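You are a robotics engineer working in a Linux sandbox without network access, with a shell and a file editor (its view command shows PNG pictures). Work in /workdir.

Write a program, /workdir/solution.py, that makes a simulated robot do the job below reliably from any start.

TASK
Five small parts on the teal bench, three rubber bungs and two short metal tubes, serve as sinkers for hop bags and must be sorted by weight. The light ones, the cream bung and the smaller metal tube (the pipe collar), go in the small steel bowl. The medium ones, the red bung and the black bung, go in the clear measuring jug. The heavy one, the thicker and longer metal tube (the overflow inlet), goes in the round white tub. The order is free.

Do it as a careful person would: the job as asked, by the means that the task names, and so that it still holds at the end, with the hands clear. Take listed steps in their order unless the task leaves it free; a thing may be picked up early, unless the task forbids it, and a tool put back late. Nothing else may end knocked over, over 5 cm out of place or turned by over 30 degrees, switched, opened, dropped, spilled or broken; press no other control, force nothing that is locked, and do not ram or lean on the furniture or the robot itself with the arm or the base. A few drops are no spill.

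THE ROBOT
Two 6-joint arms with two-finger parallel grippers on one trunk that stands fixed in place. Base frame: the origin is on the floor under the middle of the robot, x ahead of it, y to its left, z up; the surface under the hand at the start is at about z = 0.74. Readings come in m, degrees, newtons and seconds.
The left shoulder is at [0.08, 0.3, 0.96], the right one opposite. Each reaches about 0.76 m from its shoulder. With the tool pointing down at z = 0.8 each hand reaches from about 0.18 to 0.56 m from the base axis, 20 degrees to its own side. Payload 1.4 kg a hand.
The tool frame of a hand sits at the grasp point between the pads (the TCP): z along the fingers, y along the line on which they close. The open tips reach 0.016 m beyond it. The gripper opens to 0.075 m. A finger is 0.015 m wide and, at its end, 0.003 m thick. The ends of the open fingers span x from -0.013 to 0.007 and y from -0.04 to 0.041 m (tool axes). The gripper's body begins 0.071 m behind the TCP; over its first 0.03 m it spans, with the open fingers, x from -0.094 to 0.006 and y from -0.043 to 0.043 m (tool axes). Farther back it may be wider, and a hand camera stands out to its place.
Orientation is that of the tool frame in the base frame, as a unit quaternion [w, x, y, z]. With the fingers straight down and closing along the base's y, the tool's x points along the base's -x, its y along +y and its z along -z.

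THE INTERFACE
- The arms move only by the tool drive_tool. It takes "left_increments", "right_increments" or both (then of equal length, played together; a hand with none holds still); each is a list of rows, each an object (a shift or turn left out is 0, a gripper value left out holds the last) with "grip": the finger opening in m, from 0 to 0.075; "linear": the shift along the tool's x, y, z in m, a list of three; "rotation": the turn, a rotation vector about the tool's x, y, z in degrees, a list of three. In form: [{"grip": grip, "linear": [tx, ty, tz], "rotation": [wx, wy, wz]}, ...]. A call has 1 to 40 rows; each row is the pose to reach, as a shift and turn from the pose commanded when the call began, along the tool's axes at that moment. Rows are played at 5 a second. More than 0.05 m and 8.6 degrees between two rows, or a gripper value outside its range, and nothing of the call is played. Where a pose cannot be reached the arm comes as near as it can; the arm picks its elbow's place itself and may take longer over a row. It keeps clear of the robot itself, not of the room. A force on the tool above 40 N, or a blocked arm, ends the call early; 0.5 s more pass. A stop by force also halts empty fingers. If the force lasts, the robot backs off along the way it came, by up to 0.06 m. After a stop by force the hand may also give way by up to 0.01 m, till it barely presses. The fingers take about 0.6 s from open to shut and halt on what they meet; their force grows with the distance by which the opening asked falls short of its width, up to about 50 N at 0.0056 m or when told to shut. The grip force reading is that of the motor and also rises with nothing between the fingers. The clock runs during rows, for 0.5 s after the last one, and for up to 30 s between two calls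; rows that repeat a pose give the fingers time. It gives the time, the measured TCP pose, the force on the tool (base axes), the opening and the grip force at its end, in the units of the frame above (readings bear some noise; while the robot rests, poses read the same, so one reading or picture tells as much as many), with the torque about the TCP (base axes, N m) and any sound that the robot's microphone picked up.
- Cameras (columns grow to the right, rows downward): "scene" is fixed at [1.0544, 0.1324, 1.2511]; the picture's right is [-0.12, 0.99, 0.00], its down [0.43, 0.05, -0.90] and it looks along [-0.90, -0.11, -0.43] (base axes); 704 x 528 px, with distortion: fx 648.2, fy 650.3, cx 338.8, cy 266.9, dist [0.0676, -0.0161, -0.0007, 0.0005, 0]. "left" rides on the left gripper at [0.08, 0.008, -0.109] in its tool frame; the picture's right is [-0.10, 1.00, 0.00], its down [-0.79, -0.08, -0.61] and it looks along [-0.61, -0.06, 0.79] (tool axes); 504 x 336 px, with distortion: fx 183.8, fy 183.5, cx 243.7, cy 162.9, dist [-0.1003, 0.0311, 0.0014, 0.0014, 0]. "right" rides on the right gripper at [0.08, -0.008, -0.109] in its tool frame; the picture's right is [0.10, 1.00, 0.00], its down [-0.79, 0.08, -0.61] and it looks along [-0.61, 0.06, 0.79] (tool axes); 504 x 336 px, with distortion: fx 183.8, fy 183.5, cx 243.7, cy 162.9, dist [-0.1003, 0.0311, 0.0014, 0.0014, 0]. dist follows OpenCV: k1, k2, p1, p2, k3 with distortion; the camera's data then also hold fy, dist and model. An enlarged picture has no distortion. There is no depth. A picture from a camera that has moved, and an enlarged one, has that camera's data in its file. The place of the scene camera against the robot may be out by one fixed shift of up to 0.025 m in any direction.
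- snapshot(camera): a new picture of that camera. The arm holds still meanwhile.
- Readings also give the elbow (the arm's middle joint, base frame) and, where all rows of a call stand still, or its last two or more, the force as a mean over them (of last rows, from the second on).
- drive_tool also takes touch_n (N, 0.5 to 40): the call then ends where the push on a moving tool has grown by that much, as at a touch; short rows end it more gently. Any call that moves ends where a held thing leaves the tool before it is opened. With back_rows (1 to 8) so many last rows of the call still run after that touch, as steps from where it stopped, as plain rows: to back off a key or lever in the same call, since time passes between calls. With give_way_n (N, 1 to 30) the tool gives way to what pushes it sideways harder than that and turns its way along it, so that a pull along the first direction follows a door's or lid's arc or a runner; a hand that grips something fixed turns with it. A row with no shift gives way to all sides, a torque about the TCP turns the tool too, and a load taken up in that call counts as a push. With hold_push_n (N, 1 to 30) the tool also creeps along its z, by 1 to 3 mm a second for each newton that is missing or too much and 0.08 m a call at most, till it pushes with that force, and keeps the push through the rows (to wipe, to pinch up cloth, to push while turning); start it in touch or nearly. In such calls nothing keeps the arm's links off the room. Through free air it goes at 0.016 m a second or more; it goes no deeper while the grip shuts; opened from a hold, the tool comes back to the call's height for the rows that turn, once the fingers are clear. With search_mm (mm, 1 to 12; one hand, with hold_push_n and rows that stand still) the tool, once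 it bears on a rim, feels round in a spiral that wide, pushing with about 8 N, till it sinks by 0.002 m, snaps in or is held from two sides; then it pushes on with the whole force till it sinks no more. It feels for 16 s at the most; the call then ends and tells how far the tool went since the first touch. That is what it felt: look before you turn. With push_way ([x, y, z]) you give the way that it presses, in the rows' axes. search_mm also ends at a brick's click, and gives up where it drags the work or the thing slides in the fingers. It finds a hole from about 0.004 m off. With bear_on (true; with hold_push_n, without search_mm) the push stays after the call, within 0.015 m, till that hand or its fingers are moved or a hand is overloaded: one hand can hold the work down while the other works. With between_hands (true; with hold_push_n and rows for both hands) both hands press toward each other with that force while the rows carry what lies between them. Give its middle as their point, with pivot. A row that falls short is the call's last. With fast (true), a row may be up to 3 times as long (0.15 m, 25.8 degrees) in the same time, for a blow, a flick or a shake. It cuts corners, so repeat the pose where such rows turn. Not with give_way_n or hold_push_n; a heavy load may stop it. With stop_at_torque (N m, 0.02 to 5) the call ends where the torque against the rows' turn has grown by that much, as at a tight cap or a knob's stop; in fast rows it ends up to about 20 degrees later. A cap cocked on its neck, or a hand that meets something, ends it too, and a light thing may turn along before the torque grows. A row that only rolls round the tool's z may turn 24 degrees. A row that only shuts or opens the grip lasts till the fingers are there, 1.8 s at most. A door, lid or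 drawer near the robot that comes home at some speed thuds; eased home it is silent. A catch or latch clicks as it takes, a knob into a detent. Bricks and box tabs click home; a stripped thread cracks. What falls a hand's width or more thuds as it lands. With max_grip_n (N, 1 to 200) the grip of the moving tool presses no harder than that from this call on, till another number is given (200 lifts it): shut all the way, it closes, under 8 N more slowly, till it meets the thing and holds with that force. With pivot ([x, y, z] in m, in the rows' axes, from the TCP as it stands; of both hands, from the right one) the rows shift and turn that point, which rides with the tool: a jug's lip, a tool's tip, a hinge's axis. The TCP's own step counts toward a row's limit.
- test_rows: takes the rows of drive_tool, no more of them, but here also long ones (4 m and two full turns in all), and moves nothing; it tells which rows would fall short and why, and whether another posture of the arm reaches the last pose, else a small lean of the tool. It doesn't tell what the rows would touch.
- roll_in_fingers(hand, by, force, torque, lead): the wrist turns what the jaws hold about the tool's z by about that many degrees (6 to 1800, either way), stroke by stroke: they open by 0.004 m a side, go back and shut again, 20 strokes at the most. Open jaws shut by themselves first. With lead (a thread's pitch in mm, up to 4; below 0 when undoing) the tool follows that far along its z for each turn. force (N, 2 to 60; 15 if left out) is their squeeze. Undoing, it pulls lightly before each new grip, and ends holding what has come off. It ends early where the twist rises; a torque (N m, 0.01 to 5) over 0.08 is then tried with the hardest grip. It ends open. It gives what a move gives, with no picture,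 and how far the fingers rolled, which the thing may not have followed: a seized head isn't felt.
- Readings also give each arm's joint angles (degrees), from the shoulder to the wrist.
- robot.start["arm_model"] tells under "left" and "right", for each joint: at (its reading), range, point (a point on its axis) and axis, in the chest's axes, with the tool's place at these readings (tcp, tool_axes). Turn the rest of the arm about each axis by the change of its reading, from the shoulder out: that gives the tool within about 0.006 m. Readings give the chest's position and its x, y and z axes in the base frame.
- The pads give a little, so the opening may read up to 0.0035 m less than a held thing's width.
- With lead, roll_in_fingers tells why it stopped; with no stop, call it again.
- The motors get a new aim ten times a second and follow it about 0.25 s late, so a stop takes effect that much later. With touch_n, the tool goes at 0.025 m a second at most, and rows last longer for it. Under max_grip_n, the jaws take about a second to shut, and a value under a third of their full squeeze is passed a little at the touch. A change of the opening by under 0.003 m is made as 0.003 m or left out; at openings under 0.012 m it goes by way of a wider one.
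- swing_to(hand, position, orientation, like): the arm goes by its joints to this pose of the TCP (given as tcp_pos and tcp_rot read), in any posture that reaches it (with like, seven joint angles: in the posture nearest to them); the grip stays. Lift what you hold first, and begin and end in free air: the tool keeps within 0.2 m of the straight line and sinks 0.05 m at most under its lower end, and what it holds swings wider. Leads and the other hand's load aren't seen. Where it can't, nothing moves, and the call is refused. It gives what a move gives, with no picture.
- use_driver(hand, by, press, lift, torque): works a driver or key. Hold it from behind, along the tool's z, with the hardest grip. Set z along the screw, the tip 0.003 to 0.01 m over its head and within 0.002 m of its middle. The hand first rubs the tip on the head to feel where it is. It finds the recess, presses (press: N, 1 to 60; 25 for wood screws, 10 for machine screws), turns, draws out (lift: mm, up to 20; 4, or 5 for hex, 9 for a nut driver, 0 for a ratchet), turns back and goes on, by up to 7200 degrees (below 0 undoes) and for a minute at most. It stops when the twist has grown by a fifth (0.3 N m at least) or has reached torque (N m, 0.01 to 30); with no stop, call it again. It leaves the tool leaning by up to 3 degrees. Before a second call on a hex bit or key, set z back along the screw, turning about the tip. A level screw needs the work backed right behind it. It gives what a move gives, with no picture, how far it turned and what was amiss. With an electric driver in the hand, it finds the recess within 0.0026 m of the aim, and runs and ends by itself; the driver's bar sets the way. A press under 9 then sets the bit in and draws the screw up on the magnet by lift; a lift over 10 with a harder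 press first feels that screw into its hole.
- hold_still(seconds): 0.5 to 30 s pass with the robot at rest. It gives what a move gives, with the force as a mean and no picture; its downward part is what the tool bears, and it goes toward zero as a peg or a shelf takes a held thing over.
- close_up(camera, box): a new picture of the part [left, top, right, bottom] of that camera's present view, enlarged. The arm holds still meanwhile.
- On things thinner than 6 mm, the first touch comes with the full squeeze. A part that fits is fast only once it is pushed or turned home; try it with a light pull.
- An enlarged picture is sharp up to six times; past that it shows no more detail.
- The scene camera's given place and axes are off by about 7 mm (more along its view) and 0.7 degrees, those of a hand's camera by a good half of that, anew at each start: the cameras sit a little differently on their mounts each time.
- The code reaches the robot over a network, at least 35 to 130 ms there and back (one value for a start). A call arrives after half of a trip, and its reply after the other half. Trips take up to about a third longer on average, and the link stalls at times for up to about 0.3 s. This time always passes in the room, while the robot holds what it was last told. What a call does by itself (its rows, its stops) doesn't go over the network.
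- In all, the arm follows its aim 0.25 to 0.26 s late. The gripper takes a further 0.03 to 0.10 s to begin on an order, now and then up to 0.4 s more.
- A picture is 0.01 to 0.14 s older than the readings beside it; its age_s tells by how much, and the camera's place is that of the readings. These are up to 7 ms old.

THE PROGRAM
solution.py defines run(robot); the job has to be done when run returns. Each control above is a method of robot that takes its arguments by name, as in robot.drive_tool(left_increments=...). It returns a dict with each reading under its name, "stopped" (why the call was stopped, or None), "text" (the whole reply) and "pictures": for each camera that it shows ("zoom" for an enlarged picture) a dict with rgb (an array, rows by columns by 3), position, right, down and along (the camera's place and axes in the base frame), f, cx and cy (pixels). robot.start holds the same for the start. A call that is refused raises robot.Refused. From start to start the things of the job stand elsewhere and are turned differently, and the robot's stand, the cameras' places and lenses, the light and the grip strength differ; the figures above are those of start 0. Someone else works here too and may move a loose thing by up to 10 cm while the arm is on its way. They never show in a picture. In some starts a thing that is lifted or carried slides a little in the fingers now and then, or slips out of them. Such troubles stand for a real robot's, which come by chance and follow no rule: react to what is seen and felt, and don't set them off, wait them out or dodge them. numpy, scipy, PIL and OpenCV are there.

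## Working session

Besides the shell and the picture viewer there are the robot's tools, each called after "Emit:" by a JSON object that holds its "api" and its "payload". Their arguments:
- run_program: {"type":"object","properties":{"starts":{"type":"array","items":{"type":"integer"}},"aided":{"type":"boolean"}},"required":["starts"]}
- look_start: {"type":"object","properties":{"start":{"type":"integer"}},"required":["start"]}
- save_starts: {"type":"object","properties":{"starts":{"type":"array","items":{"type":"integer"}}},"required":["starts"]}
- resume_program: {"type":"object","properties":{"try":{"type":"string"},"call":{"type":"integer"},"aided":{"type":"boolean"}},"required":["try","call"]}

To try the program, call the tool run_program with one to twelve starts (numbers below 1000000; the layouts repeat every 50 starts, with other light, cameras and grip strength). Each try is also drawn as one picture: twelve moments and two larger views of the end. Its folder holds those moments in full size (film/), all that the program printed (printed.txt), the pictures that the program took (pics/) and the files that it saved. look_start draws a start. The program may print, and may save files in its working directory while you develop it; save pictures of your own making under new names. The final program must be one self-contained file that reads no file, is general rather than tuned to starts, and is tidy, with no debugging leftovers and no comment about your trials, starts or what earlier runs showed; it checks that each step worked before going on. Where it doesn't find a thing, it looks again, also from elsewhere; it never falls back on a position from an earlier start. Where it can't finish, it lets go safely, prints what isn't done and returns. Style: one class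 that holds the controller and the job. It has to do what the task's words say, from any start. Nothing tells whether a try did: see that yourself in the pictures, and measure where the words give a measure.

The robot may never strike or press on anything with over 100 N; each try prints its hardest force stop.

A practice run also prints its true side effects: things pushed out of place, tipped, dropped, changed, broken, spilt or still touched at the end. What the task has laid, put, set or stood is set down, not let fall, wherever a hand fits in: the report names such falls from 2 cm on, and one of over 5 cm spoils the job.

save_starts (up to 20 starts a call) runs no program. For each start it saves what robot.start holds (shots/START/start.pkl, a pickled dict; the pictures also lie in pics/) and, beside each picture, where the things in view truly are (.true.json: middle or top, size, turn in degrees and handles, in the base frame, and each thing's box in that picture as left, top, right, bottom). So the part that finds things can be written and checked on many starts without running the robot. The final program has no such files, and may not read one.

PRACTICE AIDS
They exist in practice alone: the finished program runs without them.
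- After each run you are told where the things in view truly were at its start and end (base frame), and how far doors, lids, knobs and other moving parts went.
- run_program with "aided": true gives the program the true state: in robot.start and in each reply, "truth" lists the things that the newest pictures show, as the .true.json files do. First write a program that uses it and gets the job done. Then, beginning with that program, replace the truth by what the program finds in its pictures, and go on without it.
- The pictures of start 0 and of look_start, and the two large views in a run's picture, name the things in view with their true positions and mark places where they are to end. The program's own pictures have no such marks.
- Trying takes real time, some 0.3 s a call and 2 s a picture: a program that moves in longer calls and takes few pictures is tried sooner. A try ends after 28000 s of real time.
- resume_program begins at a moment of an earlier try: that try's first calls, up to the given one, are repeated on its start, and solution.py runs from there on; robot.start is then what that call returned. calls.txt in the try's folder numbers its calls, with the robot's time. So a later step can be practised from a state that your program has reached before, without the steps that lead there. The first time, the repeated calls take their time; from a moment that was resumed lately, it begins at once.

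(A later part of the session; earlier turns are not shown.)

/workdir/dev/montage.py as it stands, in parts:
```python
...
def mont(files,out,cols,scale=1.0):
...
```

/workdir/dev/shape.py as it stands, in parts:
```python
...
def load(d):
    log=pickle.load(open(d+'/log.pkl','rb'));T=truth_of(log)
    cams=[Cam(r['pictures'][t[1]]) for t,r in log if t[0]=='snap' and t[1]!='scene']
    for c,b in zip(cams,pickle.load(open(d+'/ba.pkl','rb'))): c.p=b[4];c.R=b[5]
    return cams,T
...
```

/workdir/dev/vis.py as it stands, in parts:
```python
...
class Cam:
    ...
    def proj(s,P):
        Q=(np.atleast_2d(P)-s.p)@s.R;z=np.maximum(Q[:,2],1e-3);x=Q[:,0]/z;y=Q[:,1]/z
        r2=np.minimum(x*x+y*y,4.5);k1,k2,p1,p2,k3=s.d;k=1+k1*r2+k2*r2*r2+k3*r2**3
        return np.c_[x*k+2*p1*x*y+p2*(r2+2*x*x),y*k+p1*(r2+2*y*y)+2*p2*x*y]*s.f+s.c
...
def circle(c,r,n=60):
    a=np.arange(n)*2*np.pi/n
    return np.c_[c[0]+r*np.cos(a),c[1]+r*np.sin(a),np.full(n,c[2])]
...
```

```bash
cd /workdir; cat dev/shape.py dev/handvis.py dev/tips.py dev/montage.py; cat solution.py | tail -120
```

```text
from tex import *
from montage import mont
def load(d):
    log=pickle.load(open(d+'/log.pkl','rb'));T=truth_of(log)
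    cams=[Cam(r['pictures'][t[1]]) for t,r in log if t[0]=='snap' and t[1]!='scene']
    for c,b in zip(cams,pickle.load(open(d+'/ba.pkl','rb'))): c.p=b[4];c.R=b[5]
    return cams,T
def crop(c,P,half,curves,size=330):
    # virtual pinhole looking at P
    z=P-c.p;dist=np.linalg.norm(z);z/=dist;x=np.cross(z,[0,0,1.]);x/=np.linalg.norm(x);y=np.cross(z,x)
    g=(np.arange(size)-size/2)/size*2*half;X,Y=np.meshgrid(g,g)
    uv=c.proj(P+X.reshape(-1,1)*x+Y.reshape(-1,1)*y).astype(np.float32).reshape(size,size,2)
    im=cv2.remap(c.rgb[...,::-1],uv,None,cv2.INTER_CUBIC)
    for C in curves:
        d=C-c.p;u=np.c_[d@x,d@y]/(d@z)[:,None]*dist/(2*half)*size+size/2
        for a in u: cv2.circle(im,(int(round(a[0])),int(round(a[1]))),1,(0,255,255),-1)
    return im
if __name__=='__main__':
    cams,T=load('../runs/006_start16');ims=[]
    S={'jug':([(0.06,0.885),(0.048,0.74)],0.12,(18,19,20,46,47,48)),'tub':([(0.077,0.825),(0.07,0.74)],0.11,(2,8,20,45,48,49)),'bowl':([(0.0595,0.786),(0.027,0.743)],0.08,(0,8,20,21,22,15)),'black':([(0.024,0.768),(0.02,0.74)],0.04,(0,13,14,15,41,43))}
    for n,(prof,half,idx) in S.items():
        P=np.array(T[n]['centre'])
        for i in idx: ims.append(crop(cams[i],P,half,[circle([*P[:2],z],r,24) for r,z in prof]))
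    mont(ims,'m0.png',6)
from tex import *
from montage import mont
def edges(w):
    E=[]
    for s in (1,-1):
        prof=[(0.016,0.005,-0.008,0.003),(-0.018,0.007,-0.042,0.010),(-0.034,0.007,-0.064,0.016),(-0.047,0.007,-0.094,0.024),(-0.060,0.007,-0.094,0.024)]
        L=[[(xr,s*w/2,z) for z,xr,xf,t in prof],[(xr,s*(w/2+t),z) for z,xr,xf,t in prof],[(xf,s*w/2,z) for z,xr,xf,t in prof],[(xf,s*(w/2+t*0.7),z) for z,xr,xf,t in prof]]
        E+=L
        for k in (0,3,4): E.append([L[0][k],L[1][k],L[3][k],L[2][k],L[0][k]])
    for z in (-0.068,-0.082): E.append([(0.006,0.043,z),(0.006,-0.043,z),(-0.094,-0.043,z),(-0.094,0.043,z),(0.006,0.043,z)])
    a=np.linspace(0,2*np.pi,17)
    for z in (-0.082,-0.14,-0.19): E.append(np.c_[-0.044+0.029*np.cos(a),0.029*np.sin(a),a*0+z])
    E.append([(-0.015,0,-0.12),(0.09,0,-0.12)])
    return [np.array(e) for e in E]
def overlay(c,t,R,w,S=1,extra=[]):
    im=cv2.resize((255*(c.rgb[...,::-1]/255.)**0.6).astype(np.uint8),None,fx=S,fy=S,interpolation=cv2.INTER_CUBIC)
    for e in edges(w)+extra:
        e=np.concatenate([np.linspace(a,b,8) for a,b in zip(e[:-1],e[1:])])
        P=t+e@R.T;P=P[(P-c.p)@c.R[:,2]>0.01]
        if len(P): cv2.polylines(im,[((c.proj(P)+0.5)*S).astype(np.int32)],False,(0,255,255),1)
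    return im
if __name__=='__main__':
    log=pickle.load(open('../runs/006_start7/log.pkl','rb'));ims=[];sn=[]
    for t,r in log:
        if 'left_tcp_pos' in r: last=r
        if t[0]=='snap': sn.append((t[1],Cam(r['pictures'][t[1]]),last))
    for i in (28+24,28+26,28+27):
        h,c,r=sn[i];ims.append(overlay(c,np.array(r[h+'_tcp_pos']),R_of(r[h+'_tcp_rot']),r[h+'_gripper_width'],2)[220:,170:-170])
    log=pickle.load(open('../runs/003_start6/log.pkl','rb'));k=0
    for t,r in log:
        if 'left_tcp_pos' in r: last=r
        if t=='zoom' and k<6:
            k+=1
            if k in(1,3,6): ims.append(overlay(Cam(r['pictures']['zoom']),np.array(last['left_tcp_pos']),R_of(last['left_tcp_rot']),last['left_gripper_width'])[:,:668])
    mont(ims,'m0.png',3)
from tex import *
from montage import mont
np.set_printoptions(suppress=True,precision=2,linewidth=200)
ims=[];D={'left':[],'right':[]}
for s in range(30):
    st=pickle.load(open(f'../shots/{s}/start.pkl','rb'))
    for h in('left','right'):
        c=Cam(st['pictures'][h]);prep(c);t=np.array(st[h+'_tcp_pos']);R=R_of(st[h+'_tcp_rot']);w=st[h+'_gripper_width']
        if s<3: print(h,R.T@(c.p-t),(R.T@c.R).round(3).ravel(),c.f,c.c,c.d)
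        med=np.median(c.t[c.bench>0]);row=[]
        for sg in(1,-1):
            uv=c.proj(t+R@[0.005,sg*(w/2+0.0015),0.016])[0]
            g=np.arange(-12,12,0.25,dtype=np.float32);U,V=np.meshgrid(g+uv[0],g+uv[1])
            W=cv2.remap(c.t,U.astype(np.float32),V.astype(np.float32),cv2.INTER_LINEAR);m=W<med-0.33
            rows=np.nonzero(m.any(1))[0]
            if len(rows) and 0<rows[0]<80 and m[rows[0]+12].sum()<40:
                row+=[g[m[rows[0]+12]].mean(),g[rows[0]]]
            else: row+=[np.nan]*2
            if s<8: ims.append(cv2.remap(c.rgb[...,::-1],U.astype(np.float32),V.astype(np.float32),cv2.INTER_LINEAR))
        D[h].append(row)
for h in D:
    d=np.array(D[h]);print(h,(~np.isnan(d)).sum(0),np.nanmean(d,0),np.nanstd(d,0),'sep',np.nanmean(d[:,0]-d[:,2]),np.nanstd(d[:,0]-d[:,2]),np.nanstd(d[:,1]-d[:,3]))
mont(ims,'m0.png',16)
import sys,cv2,numpy as np
def mont(files,out,cols,scale=1.0):
    ims=[cv2.imread(f) if isinstance(f,str) else f for f in files]
    ims=[cv2.resize(i,None,fx=scale,fy=scale,interpolation=cv2.INTER_AREA if scale<1 else cv2.INTER_CUBIC) for i in ims]
    h=max(i.shape[0] for i in ims);w=max(i.shape[1] for i in ims)
    rows=(len(ims)+cols-1)//cols
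    M=np.zeros((rows*h,cols*w,3),np.uint8)
    for k,i in enumerate(ims):
        M[k//cols*h:k//cols*h+i.shape[0],k%cols*w:k%cols*w+i.shape[1]]=i
    cv2.imwrite(out,M)
import numpy as np,pickle
from scipy.spatial.transform import Rotation as Ro
from scipy.optimize import least_squares
DOWN=np.array([[-1,0,0],[0,1,0],[0,0,-1.]])
def R_of(q): return Ro.from_quat([q[1],q[2],q[3],q[0]]).as_matrix()
def rot(v): return Ro.from_rotvec(v).as_matrix()
def orient(yaw,pitch=0,spin=0):
    return Ro.from_euler('ZYZ',[yaw,-pitch,spin],degrees=True).as_matrix()@DOWN
class Arm:
    def __init__(s,start,h):
        m=start['arm_model'][h];k=[0,1,3,4,5,6];s.k=k
        s.at=np.radians(np.array(m['at'])[k]);s.rng=np.radians(np.array(m['range'])[k])
        s.pt=np.array(m['point'])[k]+start['chest position'];s.ax=np.array(m['axis'])[k];s.ax/=np.linalg.norm(s.ax,axis=1)[:,None]
        s.tcp=np.array(m['tcp'])+start['chest position'];s.R=Ro.from_matrix(np.array(m['tool_axes']).T).as_matrix()
    def fk(s,q,full=False):
        R=np.eye(3);t=np.zeros(3);A=[];P=[]
        for i in range(6):
            A.append(R@s.ax[i]);P.append(R@s.pt[i]+t)
            Ri=rot(s.ax[i]*(q[i]-s.at[i]));t=t+R@(s.pt[i]-Ri@s.pt[i]);R=R@Ri
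        if full: return R@s.tcp+t,R@s.R,np.array(A),np.array(P)
        return R@s.tcp+t,R@s.R
    def ik(s,p,R,q0=None):
        q=s.at.copy() if q0 is None else q0.copy()
        for it in range(60):
            a,B,A,P=s.fk(q,True)
            e=np.r_[p-a,0.2*Ro.from_matrix(R@B.T).as_rotvec()]
            if np.linalg.norm(e)<1e-4:break
            J=np.c_[np.cross(A,a-P),0.2*A].T
            d=np.linalg.solve(J.T@J+1e-4*np.eye(6),J.T@e)
            d*=min(1,0.4/np.abs(d).max())
            q=np.clip(q+d,s.rng[:,0],s.rng[:,1])
        return q,np.linalg.norm(e)
from scipy.spatial.transform import Slerp
class Ctl:
    def __init__(s,robot):
        s.verbose=False;s.strict=True;s.robot=robot;s.r=robot.start;s.log=[('start',robot.start)]
        s.arm={h:Arm(robot.start,h) for h in('left','right')}
        s.cmd={h:s.pose(h) for h in s.arm}
    def pose(s,h): return np.array(s.r[h+'_tcp_pos']),R_of(s.r[h+'_tcp_rot'])
    def rec(s,tag,r):
        s.log.append((tag,r))
        if 'left_tcp_pos' in r: s.r=r
        return r
    def move(s,h,p,R,grip=None,step=0.035,**kw):
        p0,R0=s.cmd[h];p=np.array(p,float)
        d=R0.T@(p-p0); w=Ro.from_matrix(R0.T@R).as_rotvec(degrees=True)
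        n=int(max(1,np.ceil(np.linalg.norm(d)/step),np.ceil(np.linalg.norm(w)/8)))
        rows=[{'linear':list(d*(i+1)/n),'rotation':list(w*(i+1)/n)} for i in range(n)]
        if grip is not None:
            for x in rows:x['grip']=grip
        r=s.rec(('move',h,p,R),s.robot.drive_tool(**{h+'_increments':rows},**kw))
        s.cmd[h]=(p,R)
        a,B=s.pose(h)
        if s.verbose: print(h,'target',p.round(3),'err',((a-p)*1000).round(1),np.round(Ro.from_matrix(B@R.T).as_rotvec(degrees=True),1),r['stopped'],r[h+'_force'],r[h+'_gripper_width'],r[h+'_gripper_force'])
        if r['stopped'] or 'out of reach' in r['text']:
            s.cmd[h]=s.pose(h);print('!!',r['stopped'],[l for l in r['text'].split('\n') if not l.startswith(('left_','right_','chest'))])
            if 'out of reach' in r['text'] and s.strict: s.save();raise RuntimeError('short')
        return r
    def grip(s,h,g,**kw):
        return s.move(h,*s.cmd[h],g,**kw)
    def snap(s,c): return s.rec(('snap',c),s.robot.snapshot(camera=c))
    def zoom_at(s,p,half):
        c=s.robot.start['pictures']['scene']
        d=np.array(p)-c['position'];z=d@c['along']
        u=c['cx']+c['f']*(d@c['right'])/z;v=c['cy']+c['f']*(d@c['down'])/z;k=c['f']*half/z
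        return s.rec(('zoom','scene'),s.robot.close_up(camera='scene',box=[int(max(0,u-k*4/3)),int(max(0,v-k)),int(min(703,u+k*4/3)),int(min(527,v+k))]))
    def save(s): pickle.dump(s.log,open('log.pkl','wb'))
    def az(s,h,p): return np.degrees(np.arctan2(p[1]-(0.3 if h=='left' else -0.3),p[0]-0.06))
def thing(robot,name,size=None):
    for t in robot.start['truth']:
        if t['name']==name and (size is None or abs(t['size'][0]-size)<0.002): return np.array(t['centre'])
def run(robot):
    c=Ctl(robot)
    def test(h,poses):
        p0,R0=c.cmd[h]
        rows=[{'linear':list(R0.T@(np.array(p)-p0)),'rotation':list(Ro.from_matrix(R0.T@R).as_rotvec(degrees=True))} for p,R in poses]
        return robot.test_rows(**{h+'_increments':rows})
    h='left';c.move(h,[0.33,0.3,0.95],orient(0,0))
    for y,z,yaw,pitch in ((0.1,0.76,0,0),(0.1,0.79,0,0),(0.1,0.82,0,0),(0.1,0.85,0,0),(0.1,0.9,0,0),(0.1,0.93,0,0),(0.0,0.79,0,0),(0.3,0.79,0,0),(0.3,0.85,0,0),(0.3,0.93,0,0),(0.1,0.82,-90,0),(0.1,0.76,-90,0),(0.1,0.85,0,30)):
        xs=np.arange(0.34,0.1,-0.01)
        r=test(h,[([x,y,z],orient(yaw,pitch)) for x in xs])
        t=r['text'];import re
        m=re.search(r'row (\d+)',t);print(y,z,yaw,pitch,'first bad x',xs[int(m.group(1))-1].round(3) if m else None,t[t.find('('):][:90])
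    print(test(h,[([0.33,0.2,0.95],orient(0,0))])['text'])
    for h,name,size,ves,z in (('left','rubber bung',0.036,'weighing bowl',0.81),('right','overflow inlet',None,'grist tub',0.84)):
        b=thing(robot,name,size);v=thing(robot,ves)
        R=orient(0,15)
        c.move(h,[c.cmd[h][0][0]-0.03,c.cmd[h][0][1],0.95],c.cmd[h][1])
        c.move(h,[b[0],b[1],0.92],R)
        c.move(h,[b[0],b[1],0.76],R,step=0.015)
        c.grip(h,0.0,max_grip_n=30)
        c.move(h,[b[0],b[1],0.9],R)
        R=orient(0,25)
        c.move(h,[v[0],v[1],0.9],R);c.snap(h)
        c.move(h,[v[0],v[1],z],R,step=0.015,touch_n=8);c.snap(h)
        c.grip(h,0.05);c.snap(h)
        c.move(h,[v[0],v[1],0.9],R);c.snap(h)
        c.move(h,[v[0]-0.05,v[1],0.92],orient(0,10));c.snap(h)
        c.move(h,[0.35,0.3 if h=='left' else -0.3,0.95],orient(0,0),0.075)
    c.save()
```

View /workdir/start0/pics/000_scene.png

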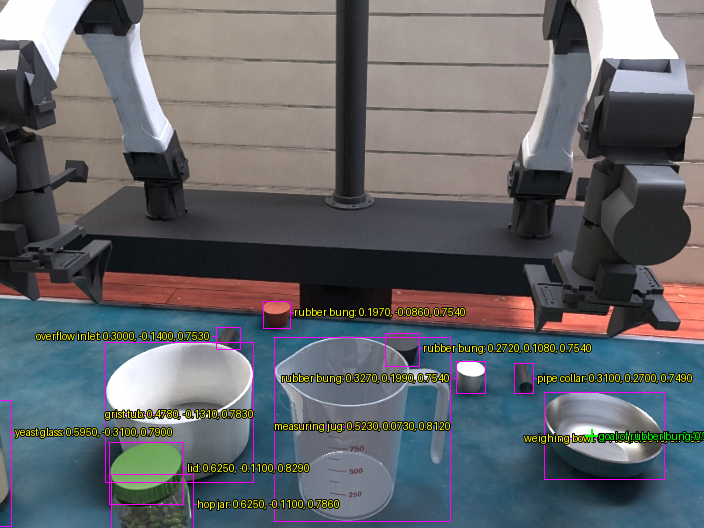

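```bash
cd /workdir; ls runs runs/006_start16 runs/006_start16/pics | head -100; cd dev; python -c "
from montage import mont
import glob
f=sorted(glob.glob('../runs/006_start16/pics/*.png'))
f=[x for x in f if 'scene' not in x]
print(len(f))
mont(f[2:26:2],'m0.png',4,0.8)
"; python -c "
import pickle
s=pickle.load(open('/workdir/shots/0/start.pkl','rb'))
print(s['arm_model']); print(s.keys()); print(s['text'])"
```

```text
runs:
003_start6
004_start0
005_start16
006_start16
006_start20
006_start7
007_start16

runs/006_start16:
ba.pkl
calls.txt
film
film.png
log.pkl
pics
printed.txt
solution.py

runs/006_start16/pics:
000_left.json
000_left.png
000_right.json
000_right.png
000_scene.json
000_scene.png
002_left.json
002_left.png
004_left.json
004_left.png
006_left.json
006_left.png
009_left.json
009_left.png
011_left.json
011_left.png
013_left.json
013_left.png
015_left.json
015_left.png
018_left.json
018_left.png
020_left.json
020_left.png
022_left.json
022_left.png
025_left.json
025_left.png
027_left.json
027_left.png
029_left.json
029_left.png
032_left.json
032_left.png
034_left.json
034_left.png
036_left.json
036_left.png
039_left.json
039_left.png
041_left.json
041_left.png
043_left.json
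043_left.png
045_left.json
045_left.png
048_left.json
048_left.png
050_left.json
050_left.png
052_left.json
052_left.png
055_left.json
055_left.png
057_left.json
057_left.png
059_left.json
059_left.png
061_left.json
061_left.png
063_left.json
063_left.png
067_right.json
067_right.png
069_right.json
069_right.png
072_right.json
072_right.png
074_right.json
074_right.png
076_right.json
076_right.png
078_right.json
078_right.png
081_right.json
081_right.png
083_right.json
083_right.png
085_right.json
085_right.png
58
{'left': {'at': [0.26, 26.66, 0.0, 93.23, 59.64, 89.53, -0.31], 'range': [[-148.0, 173.0], [-88.0, 118.0], [0.0, 0.0], [2.0, 175.0], [-88.0, 88.0], [2.0, 178.0], [-118.0, 118.0]], 'point': [[0.06, 0.3, -0.0409], [0.08, 0.2999, 0.0], [0.08, 0.2999, 0.0], [0.1985, 0.2993, 0.2359], [0.4408, 0.2982, 0.1658], [0.4809, 0.2981, 0.0922], [0.4417, 0.298, 0.0565]], 'axis': [[0.0, 0.0, -1.0], [0.0046, 1.0, 0.0], [0.0, 0.0, 0.0], [0.0046, 1.0, 0.0], [0.0046, 1.0, 0.0], [1.0, -0.0046, 0.0082], [-0.0081, 0.0082, 0.9999]], 'slides': [False, False, False, False, False, False, False], 'tcp': [0.3987, 0.2973, -0.0748], 'tool_axes': [[-0.9999, 0.0101, -0.0082], [0.0101, 0.9999, -0.0081], [0.0081, -0.0082, -0.9999]]}, 'right': {'at': [0.33, 26.86, 0.0, 93.25, 59.9, 89.57, -0.32], 'range': [[-148.0, 173.0], [-88.0, 118.0], [0.0, 0.0], [2.0, 175.0], [-88.0, 88.0], [2.0, 178.0], [-118.0, 118.0]], 'point': [[0.06, -0.3, -0.0409], [0.08, -0.2999, 0.0], [0.08, -0.2999, 0.0], [0.1993, -0.2992, 0.2355], [0.4413, -0.2978, 0.1645], [0.4808, -0.2976, 0.0905], [0.4413, -0.2975, 0.0552]], 'axis': [[0.0, 0.0, 1.0], [-0.0058, 1.0, 0.0], [0.0, 0.0, 0.0], [-0.0058, 1.0, 0.0], [-0.0058, 1.0, 0.0], [-1.0, -0.0058, 0.0001], [-0.0001, 0.0075, -1.0]], 'slides': [False, False, False, False, False, False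, False], 'tcp': [0.3973, -0.297, -0.0758], 'tool_axes': [[-0.9999, -0.0114, 0.0001], [-0.0114, 0.9999, 0.0075], [-0.0001, 0.0075, -1.0]]}}
dict_keys(['stopped', 'text', 'clock', 'left_tcp_pos', 'left_tcp_rot', 'left_force', 'left_moment', 'left_gripper_width', 'left_gripper_force', 'left_joint angles', 'left_elbow', 'right_tcp_pos', 'right_tcp_rot', 'right_force', 'right_moment', 'right_gripper_width', 'right_gripper_force', 'right_joint angles', 'right_elbow', 'chest position', 'chest axes', 'pictures', 'arm_model'])
clock: 0.0
left_tcp_pos: [0.3988, 0.2971, 0.8852]
left_tcp_rot: [0.004, 0.005, 1.0, -0.004]
left_force: [0.2, 0.2, -0.3]
left_moment: [0.02, -0.02, 0.0]
left_gripper_width: 0.0751
left_gripper_force: 0.0
left_joint angles: [0.3, 26.7, 0.0, 93.2, 59.6, 89.5, -0.3]
left_elbow: [0.198, 0.2989, 1.1961]
right_tcp_pos: [0.3971, -0.2971, 0.8841]
right_tcp_rot: [0.0, -0.006, 1.0, 0.003]
right_force: [-1.4, -0.2, -0.1]
right_moment: [0.02, 0.02, -0.02]
right_gripper_width: 0.0751
right_gripper_force: 0.0
right_joint angles: [0.3, 26.9, 0.0, 93.3, 59.9, 89.6, -0.3]
right_elbow: [0.199, -0.2989, 1.196]
chest position: [-0.0, -0.0001, 0.96]
chest axes: [[1.0, 0.0, 0.0], [0.0, 1.0, 0.0], [0.0, 0.0, 1.0]]
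```

View /workdir/dev/m0.png

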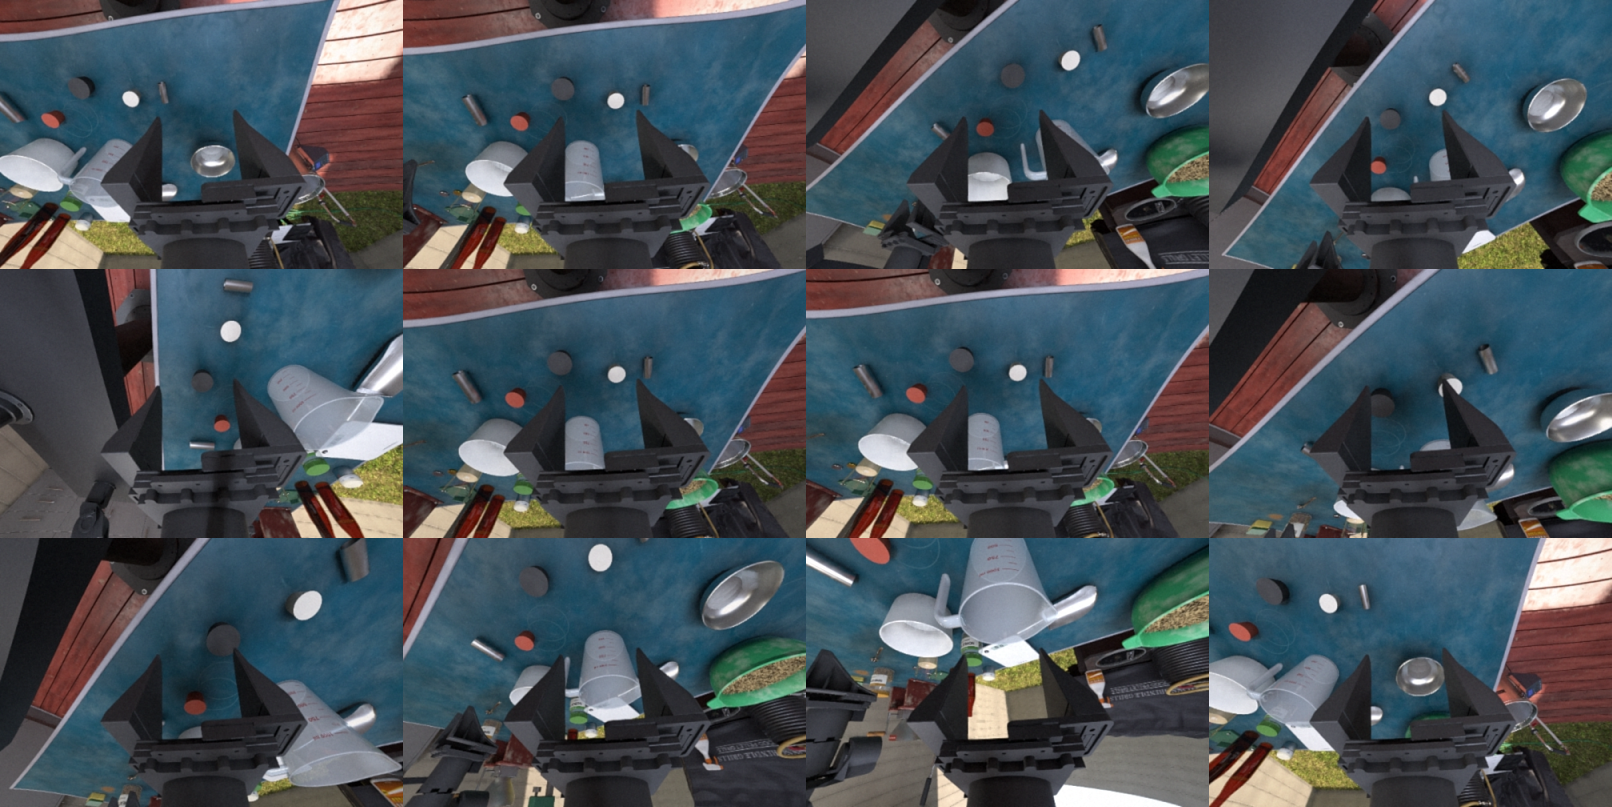

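```bash
cd /workdir; cat dev/t2.py dev/t3.py; cat runs/006_start16/solution.py | tail -35; cat dev/tab.py
```

```text
def run(robot):
    c=Ctl(robot);c.strict=False
    rng=np.random.default_rng(1)
    for h,sg in (('left',1),('right',-1)):
        c.move(h,[0.33,0.3*sg,0.95],orient(0,0));c.snap(h)
        poses=[(0.30,0.2,0.95,0,0,0),(0.30,0.1,0.95,0,0,0),(0.30,0.0,0.95,0,0,0),(0.30,0.0,0.95,-30,0,0),(0.30,0.0,0.95,-50,15,0),(0.30,0.1,0.95,-40,-10,0),
               (0.30,0.1,1.0,-40,5,0),(0.3,0.1,0.93,-40,0,-40),(0.3,0.1,0.93,-40,0,0),(0.3,0.1,0.93,-40,0,40),(0.3,0.1,0.93,-40,0,80),(0.3,0.1,0.93,-40,0,40),(0.3,0.1,0.93,-40,0,0),
               (0.28,0.1,0.84,-30,0,0),(0.28,0.2,0.84,0,0,0),(0.28,0.0,0.84,-40,0,0),(0.3,0.0,0.95,-40,0,0),(0.4,0.1,0.95,-30,15,0),(0.45,0.05,0.96,-30,25,0),(0.5,0.05,0.97,-30,35,0),(0.45,0.2,0.96,-15,15,0),(0.4,0.3,0.95,0,0,0),(0.33,0.3,0.95,0,0,0)]
        for x,y,z,yaw,pitch,spin in poses:
            c.move(h,[x,y*sg,z],orient(yaw*sg,pitch,spin*sg));c.snap(h)
        for g in (0.05,0.025,0.0,0.075):
            c.grip(h,g);c.snap(h)
        c.move(h,[0.25,0.42*sg,0.95],orient(30*sg,0))
    c.save()
def run(robot):
    c=Ctl(robot)
    def test(h,poses):
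        p0,R0=c.cmd[h]
        rows=[{'linear':list(R0.T@(np.array(p)-p0)),'rotation':list(Ro.from_matrix(R0.T@R).as_rotvec(degrees=True))} for p,R in poses]
        return robot.test_rows(**{h+'_increments':rows})
    h='left';c.move(h,[0.33,0.3,0.95],orient(0,0))
    for y,z,yaw,pitch in ((0.1,0.76,0,0),(0.1,0.79,0,0),(0.1,0.82,0,0),(0.1,0.85,0,0),(0.1,0.9,0,0),(0.1,0.93,0,0),(0.0,0.79,0,0),(0.3,0.79,0,0),(0.3,0.85,0,0),(0.3,0.93,0,0),(0.1,0.82,-90,0),(0.1,0.76,-90,0),(0.1,0.85,0,30)):
        xs=np.arange(0.34,0.1,-0.01)
        r=test(h,[([x,y,z],orient(yaw,pitch)) for x in xs])
        t=r['text'];import re
        m=re.search(r'row (\d+)',t);print(y,z,yaw,pitch,'first bad x',xs[int(m.group(1))-1].round(3) if m else None,t[t.find('('):][:90])
    print(test(h,[([0.33,0.2,0.95],orient(0,0))])['text'])
    for h,name,size,ves,z in (('left','rubber bung',0.036,'weighing bowl',0.81),('right','overflow inlet',None,'grist tub',0.84)):
        b=thing(robot,name,size);v=thing(robot,ves)
        R=orient(0,15)
        c.move(h,[c.cmd[h][0][0]-0.03,c.cmd[h][0][1],0.95],c.cmd[h][1])
        c.move(h,[b[0],b[1],0.92],R)
        c.move(h,[b[0],b[1],0.76],R,step=0.015)
        c.grip(h,0.0,max_grip_n=30)
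        c.move(h,[b[0],b[1],0.9],R)
        R=orient(0,25)
        c.move(h,[v[0],v[1],0.9],R);c.snap(h)
        c.move(h,[v[0],v[1],z],R,step=0.015,touch_n=8);c.snap(h)
        c.grip(h,0.05);c.snap(h)
        c.move(h,[v[0],v[1],0.9],R);c.snap(h)
        c.move(h,[v[0]-0.05,v[1],0.92],orient(0,10));c.snap(h)
        c.move(h,[0.35,0.3 if h=='left' else -0.3,0.95],orient(0,0),0.075)
    c.save()
        r=s.rec(('move',h,p,R),s.robot.drive_tool(**{h+'_increments':rows},**kw))
        s.cmd[h]=(p,R)
        a,B=s.pose(h)
        print(h,'target',p.round(3),'err',((a-p)*1000).round(1),np.round(Ro.from_matrix(B@R.T).as_rotvec(degrees=True),1),r['stopped'],r[h+'_force'],r[h+'_gripper_width'],r[h+'_gripper_force'])
        if r['stopped'] or 'out of reach' in r['text']:
            s.cmd[h]=s.pose(h);print('!!',r['stopped'],[l for l in r['text'].split('\n') if not l.startswith(('left_','right_','chest'))])
            if 'out of reach' in r['text'] and s.strict: s.save();raise RuntimeError('short')
        return r
    def grip(s,h,g,**kw):
        return s.move(h,*s.cmd[h],g,**kw)
    def snap(s,c): return s.rec(('snap',c),s.robot.snapshot(camera=c))
    def zoom_at(s,p,half):
        c=s.robot.start['pictures']['scene']
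        d=np.array(p)-c['position'];z=d@c['along']
        u=c['cx']+c['f']*(d@c['right'])/z;v=c['cy']+c['f']*(d@c['down'])/z;k=c['f']*half/z
        return s.rec(('zoom','scene'),s.robot.close_up(camera='scene',box=[int(max(0,u-k*4/3)),int(max(0,v-k)),int(min(703,u+k*4/3)),int(min(527,v+k))]))
    def save(s): pickle.dump(s.log,open('log.pkl','wb'))
    def az(s,h,p): return np.degrees(np.arctan2(p[1]-(0.3 if h=='left' else -0.3),p[0]-0.06))
def thing(robot,name,size=None):
    for t in robot.start['truth']:
        if t['name']==name and (size is None or abs(t['size'][0]-size)<0.002): return np.array(t['centre'])
def run(robot):
    c=Ctl(robot);c.strict=False
    rng=np.random.default_rng(1)
    for h,sg in (('left',1),('right',-1)):
        c.move(h,[0.33,0.3*sg,0.95],orient(0,0));c.snap(h)
        poses=[(0.30,0.2,0.95,0,0,0),(0.30,0.1,0.95,0,0,0),(0.30,0.0,0.95,0,0,0),(0.30,0.0,0.95,-30,0,0),(0.30,0.0,0.95,-50,15,0),(0.30,0.1,0.95,-40,-10,0),
               (0.30,0.1,1.0,-40,5,0),(0.3,0.1,0.93,-40,0,-40),(0.3,0.1,0.93,-40,0,0),(0.3,0.1,0.93,-40,0,40),(0.3,0.1,0.93,-40,0,80),(0.3,0.1,0.93,-40,0,40),(0.3,0.1,0.93,-40,0,0),
               (0.28,0.1,0.84,-30,0,0),(0.28,0.2,0.84,0,0,0),(0.28,0.0,0.84,-40,0,0),(0.3,0.0,0.95,-40,0,0),(0.4,0.1,0.95,-30,15,0),(0.45,0.05,0.96,-30,25,0),(0.5,0.05,0.97,-30,35,0),(0.45,0.2,0.96,-15,15,0),(0.4,0.3,0.95,0,0,0),(0.33,0.3,0.95,0,0,0)]
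        for x,y,z,yaw,pitch,spin in poses:
            c.move(h,[x,y*sg,z],orient(yaw*sg,pitch,spin*sg));c.snap(h)
        for g in (0.05,0.025,0.0,0.075):
            c.grip(h,g);c.snap(h)
        c.move(h,[0.25,0.42*sg,0.95],orient(30*sg,0))
    c.save()
import json,pickle,collections,numpy as np
T={}
for i in range(30):
    d={}
    for c in ['scene','left','right']:
        for t in json.load(open(f'shots/{i}/pics/000_{c}.true.json'))['things']:
            n=t['name']
            if n=='rubber bung': n='bung%d'%round(t['size'][0]*1000)
            if n in('lid','beer bottle','crown cap'): n+='%.1f'%t['centre'][1]
            d[n]=t
    T[i]=d
names=collections.Counter(n for d in T.values() for n in d)
for n in names:
    C=np.array([d[n].get('centre',[0,0,0]) for d in T.values() if n in d]);S=np.array([d[n].get('size',[0,0,0]) for d in T.values() if n in d]);Y=[d[n].get('yaw',0) for d in T.values() if n in d]
    print(n,names[n],C.min(0),C.max(0),S.min(0),S.max(0),min(Y),max(Y))
for i,d in T.items():
    s=pickle.load(open(f'shots/{i}/start.pkl','rb'))
    print(i,' '.join(f"{n[:6]}({d[n]['centre'][0]:.3f},{d[n]['centre'][1]:.3f},{d[n]['yaw']:.0f})" if n in d else n+'?' for n in ['bung36','bung42','bung48','pipe collar','overflow inlet','weighing bowl','measuring jug','grist tub']))
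for i,d in T.items():
    s=pickle.load(open(f'shots/{i}/start.pkl','rb'))
    p=s['pictures']
    print(i,s['left_tcp_pos'],s['right_tcp_pos'],s['chest position'],p['scene']['position'],p['scene']['f'],p['left']['f'],p['left']['rgb'].shape,p['scene']['rgb'].shape)
```

```bash
cd /workdir/dev; cat > plat.py <<'EOF'
from vis import *
from montage import mont
import sys
x0,x1,y1,z0,z1=[float(a) for a in sys.argv[1:6]]
ims=[]
for s in [int(a) for a in sys.argv[6:]]:
    st=pickle.load(open(f'../shots/{s}/start.pkl','rb'));c=Cam(st['pictures']['scene']);print(s,c.p,st['chest position'])
    im=(255*(c.rgb[...,::-1]/255.)**0.55).astype(np.uint8).copy()
    V=np.array([[x,y,z] for x in(x0,x1) for y in(-y1,y1) for z in(z0,z1)])
    for i in range(8):
        for j in range(i):
            if (V[i]!=V[j]).sum()==1:
                P=np.linspace(V[i],V[j],20);P=P[(P-c.p)@c.R[:,2]>0.05]
                for u in c.proj(P):
                    if abs(u).max()<2000: cv2.circle(im,(int(round(u[0])),int(round(u[1]))),1,(0,255,255),-1)
    ims.append(im)
mont(ims,'m0.png',3,0.9)
EOF
python - <<'EOF'
import pickle
for s in range(30):
    st=pickle.load(open(f'/workdir/shots/{s}/start.pkl','rb'));p=st['pictures']['scene'];print(s,p['position'],[round(a,2) for a in p['along']],end=' | ')
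EOF
cd /workdir; python dev/tab.py | head -40 | cut -c1-200 | grep -v "^[0-9]"
```

```text
0 [1.0544 0.1324 1.2511] [np.float64(-0.9), np.float64(-0.11), np.float64(-0.43)] | 1 [-0.0108 -0.8241  1.2061] [np.float64(0.5), np.float64(0.8), np.float64(-0.32)] | 2 [ 1.461 -0.044  1.422] [np.float64(-0.91), np.float64(0.03), np.float64(-0.41)] | 3 [ 0.0984 -0.6873  1.1911] [np.float64(0.33), np.float64(0.87), np.float64(-0.35)] | 4 [0.8972 0.662  1.2007] [np.float64(-0.63), np.float64(-0.7), np.float64(-0.34)] | 5 [0.9553 0.9994 1.215 ] [np.float64(-0.47), np.float64(-0.85), np.float64(-0.26)] | 6 [0.2865 0.9347 1.0981] [np.float64(-0.02), np.float64(-0.96), np.float64(-0.28)] | 7 [1.1857 0.0491 1.2637] [np.float64(-0.88), np.float64(-0.04), np.float64(-0.46)] | 8 [1.001  0.5012 1.274 ] [np.float64(-0.73), np.float64(-0.51), np.float64(-0.46)] | 9 [0.067  0.7968 1.2407] [np.float64(0.33), np.float64(-0.84), np.float64(-0.44)] | 10 [0.8525 0.6861 1.2095] [np.float64(-0.55), np.float64(-0.74), np.float64(-0.39)] | 11 [ 0.9702 -0.28    1.2533] [np.float64(-0.79), np.float64(0.38), np.float64(-0.49)] | 12 [ 0.9732 -0.4726  1.2412] [np.float64(-0.7), np.float64(0.54), np.float64(-0.46)] | 13 [1.2018 0.8116 1.3819] [np.float64(-0.68), np.float64(-0.62), np.float64(-0.4)] | 14 [1.1444 0.8394 1.1331] [np.float64(-0.67), np.float64(-0.72), np.float64(-0.18)] | 15 [1.1253 0.2873 1.2853] [np.float64(-0.85), np.float64(-0.27), np.float64(-0.46)] | 16 [-0.0312  0.7808  1.1829] [np.float64(0.48), np.float64(-0.82), np.float64(-0.33)] | 17 [1.1984 0.0849 1.2592] [np.float64(-0.9), np.float64(-0.02), np.float64(-0.44)] | 18 [1.0802 0.3048 1.2364] [np.float64(-0.82), np.float64(-0.37), np.float64(-0.43)] | 19 [ 0.0482 -0.9099  1.0999] [np.float64(0.39), np.float64(0.9), np.float64(-0.19)] |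 20 [1.0822 0.4608 1.2944] [np.float64(-0.73), np.float64(-0.48), np.float64(-0.48)] | 21 [0.9218 0.5482 1.1631] [np.float64(-0.64), np.float64(-0.69), np.float64(-0.34)] | 22 [ 1.0181 -0.8331  1.3528] [np.float64(-0.52), np.float64(0.75), np.float64(-0.42)] | 23 [0.86   0.6854 1.1697] [np.float64(-0.55), np.float64(-0.76), np.float64(-0.35)] | 24 [0.6995 0.7104 1.1105] [np.float64(-0.39), np.float64(-0.88), np.float64(-0.26)] | 25 [1.0719 0.1625 1.1909] [np.float64(-0.91), np.float64(-0.24), np.float64(-0.34)] | 26 [ 0.6983 -0.7196  1.2593] [np.float64(-0.32), np.float64(0.82), np.float64(-0.47)] | 27 [ 1.0243 -0.3699  1.2743] [np.float64(-0.75), np.float64(0.45), np.float64(-0.49)] | 28 [ 1.4112 -0.4599  1.3487] [np.float64(-0.85), np.float64(0.37), np.float64(-0.38)] | 29 [1.1191 0.2424 1.297 ] [np.float64(-0.79), np.float64(-0.35), np.float64(-0.5)] | pipe collar 30 [0.31  0.17  0.749] [0.41  0.27  0.749] [0.018 0.017 0.045] [0.018 0.017 0.045] -90.0 -90.0
weighing bowl 30 [0.408 0.135 0.763] [0.638 0.407 0.763] [0.12  0.117 0.046] [0.12  0.117 0.046] -172.0 172.0
bung36 29 [0.234 0.018 0.754] [0.453 0.236 0.754] [0.036 0.036 0.028] [0.036 0.036 0.028] -170.0 169.0
bung42 30 [ 0.19  -0.233  0.754] [0.453 0.032 0.754] [0.042 0.042 0.028] [0.042 0.042 0.028] -176.0 177.0
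measuring jug 30 [ 0.411 -0.077  0.812] [0.62  0.156 0.812] [0.173 0.12  0.145] [0.173 0.12  0.145] -162.0 180.0
bung48 30 [ 0.233 -0.122  0.754] [0.48  0.144 0.754] [0.048 0.048 0.028] [0.048 0.048 0.028] -171.0 159.0
overflow inlet 30 [ 0.3   -0.24   0.753] [ 0.4   -0.14   0.753] [0.027 0.026 0.075] [0.027 0.026 0.075] -90.0 -90.0
grist tub 30 [ 0.447 -0.372  0.783] [ 0.561 -0.114  0.783] [0.156 0.152 0.085] [0.156 0.152 0.085] -169.0 172.0
yeast glass 30 [ 0.595 -0.41   0.79 ] [ 0.695 -0.31   0.79 ] [0.072 0.07  0.1  ] [0.072 0.07  0.1  ] -90.0 -90.0
teaspoon 30 [ 0.47  -0.57   0.747] [ 0.57  -0.47   0.747] [0.14  0.029 0.014] [0.14  0.029 0.014] -85.0 -85.0
lid-0.1 12 [ 0.625 -0.11   0.829] [ 0.725 -0.11   0.829] [0.061 0.06  0.015] [0.061 0.06  0.015] -83.0 -83.0
hop jar 29 [ 0.625 -0.21   0.786] [ 0.725 -0.11   0.786] [0.066 0.066 0.093] [0.066 0.066 0.093] -83.0 -83.0
grain scoop 27 [0.665 0.03  0.761] [0.765 0.13  0.761] [0.219 0.075 0.041] [0.219 0.075 0.041] -87.0 -87.0
lid-0.6 12 [ 0.55  -0.64   0.859] [ 0.65  -0.64   0.859] [0.08  0.079 0.015] [0.08  0.079 0.015] -102.0 -102.0
malt jar 9 [ 0.55  -0.69   0.801] [ 0.65  -0.64   0.801] [0.086 0.086 0.123] [0.086 0.086 0.123] -102.0 -102.0
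beer bottle-0.4 4 [ 0.78  -0.43   0.853] [ 0.83  -0.38   0.853] [0.061 0.061 0.226] [0.061 0.061 0.226] -67.0 -67.0
middle bench drawer 3 [ 0.4   -0.29   0.628] [ 0.45  -0.19   0.628] [0 0 0] [0 0 0] 0 0
left bench drawer 3 [0.4   0.16  0.628] [0.45  0.26  0.628] [0 0 0] [0 0 0] 0 0
lid-0.2 18 [ 0.625 -0.21   0.829] [ 0.725 -0.16   0.829] [0.061 0.06  0.015] [0.061 0.06  0.015] -83.0 -83.0
kitchen scale tare button 13 [ 0.714 -0.225  0.759] [ 0.814 -0.125  0.759] [0 0 0] [0 0 0] 0 0
grain bowl 5 [0.779 0.351 0.79 ] [0.829 0.351 0.79 ] [0.262 0.228 0.101] [0.262 0.228 0.101] -75.0 -75.0
crown cap-0.5 13 [ 0.69  -0.54   0.743] [ 0.74  -0.49   0.743] [0.033 0.033 0.007] [0.033 0.033 0.007] -90.0 -90.0
lid-0.7 4 [ 0.6   -0.69   0.859] [ 0.6   -0.69   0.859] [0.08  0.079 0.015] [0.08  0.079 0.015] -102.0 -102.0
crown cap-0.6 9 [ 0.64  -0.6    0.743] [ 0.74  -0.55   0.743] [0.033 0.033 0.007] [0.033 0.033 0.007] -90.0 -90.0
crown cap-0.4 2 [ 0.69  -0.44   0.743] [ 0.74  -0.44   0.743] [0.033 0.033 0.007] [0.033 0.033 0.007] -90.0 -90.0
```

```bash
cd /workdir/dev; python plat.py -0.13 0.13 0.41 0.84 0.90 0 6 24 19 3 9
```

```text
0 [1.0544 0.1324 1.2511] [-0.0, -0.0001, 0.96]
6 [0.2865 0.9347 1.0981] [0.0, -0.0002, 0.9601]
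24 [0.6995 0.7104 1.1105] [-0.0, 0.0, 0.96]
19 [ 0.0482 -0.9099  1.0999] [0.0001, 0.0001, 0.96]
3 [ 0.0984 -0.6873  1.1911] [0.0001, 0.0, 0.9601]
9 [0.067  0.7968 1.2407] [-0.0, -0.0, 0.96]
```

View /workdir/dev/m0.png

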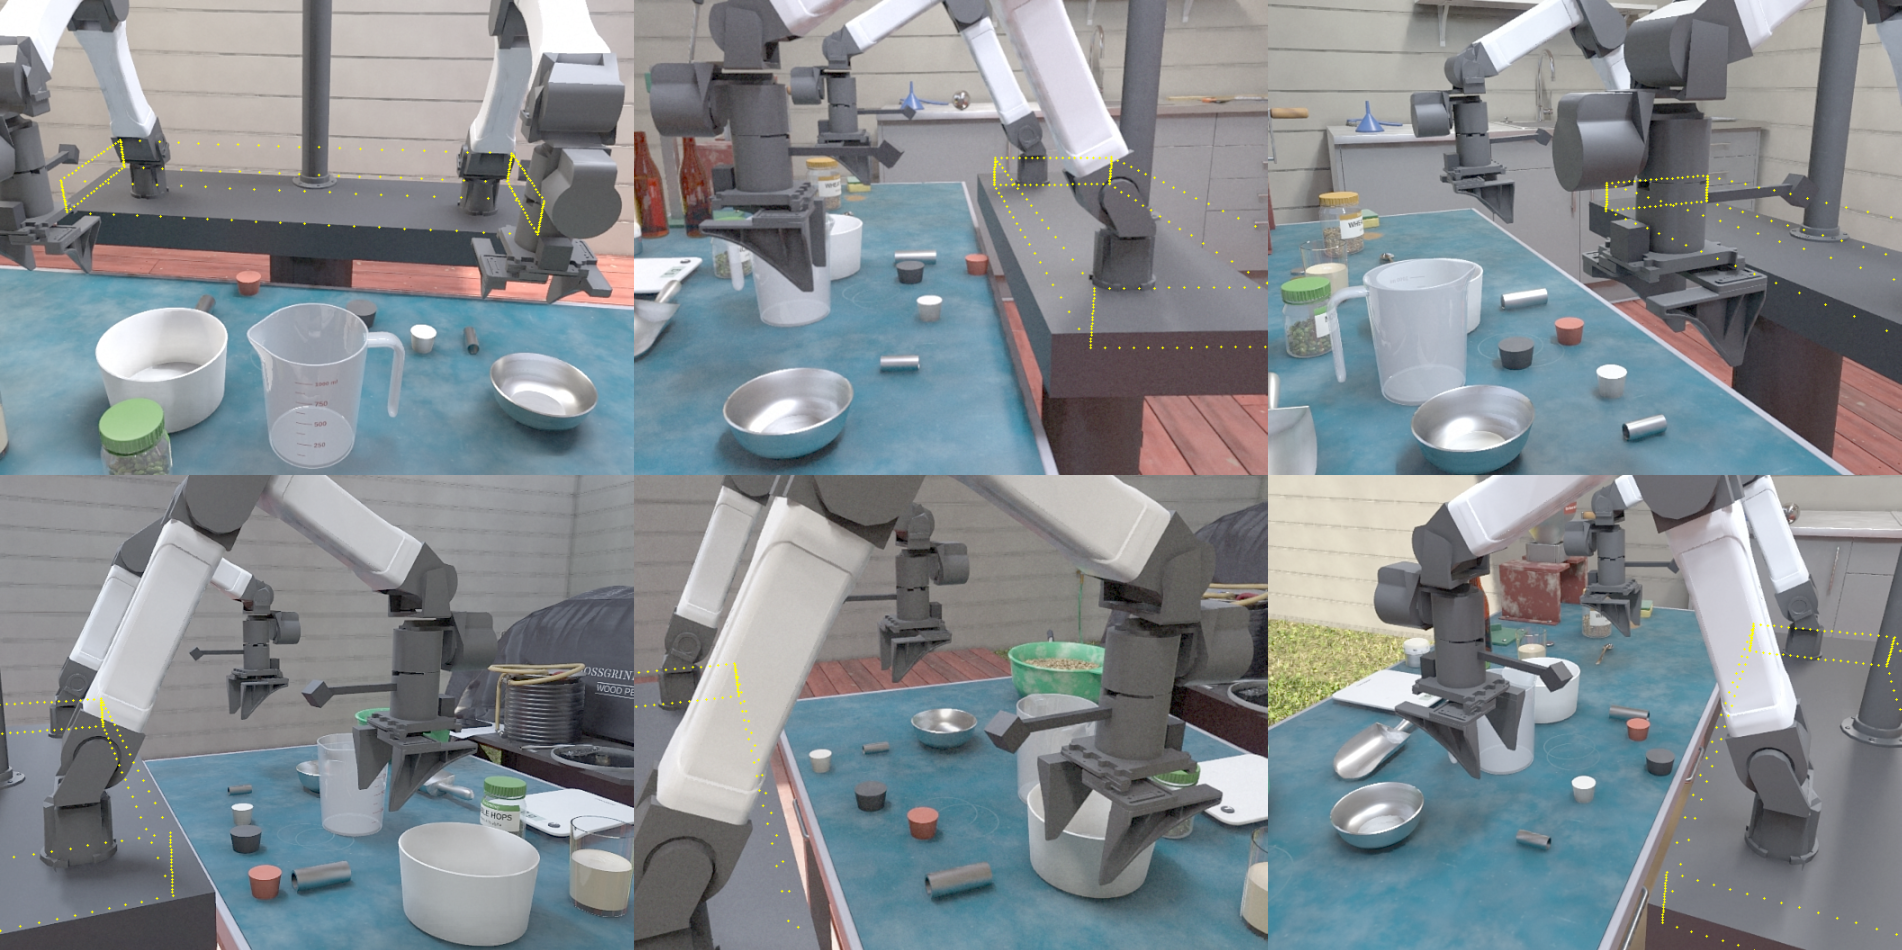

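```bash
cd /workdir/dev; python plat.py -0.10 0.16 0.42 0.775 0.835 0 6 24 19 3 9 >/dev/null
```

```text
(no output)
```

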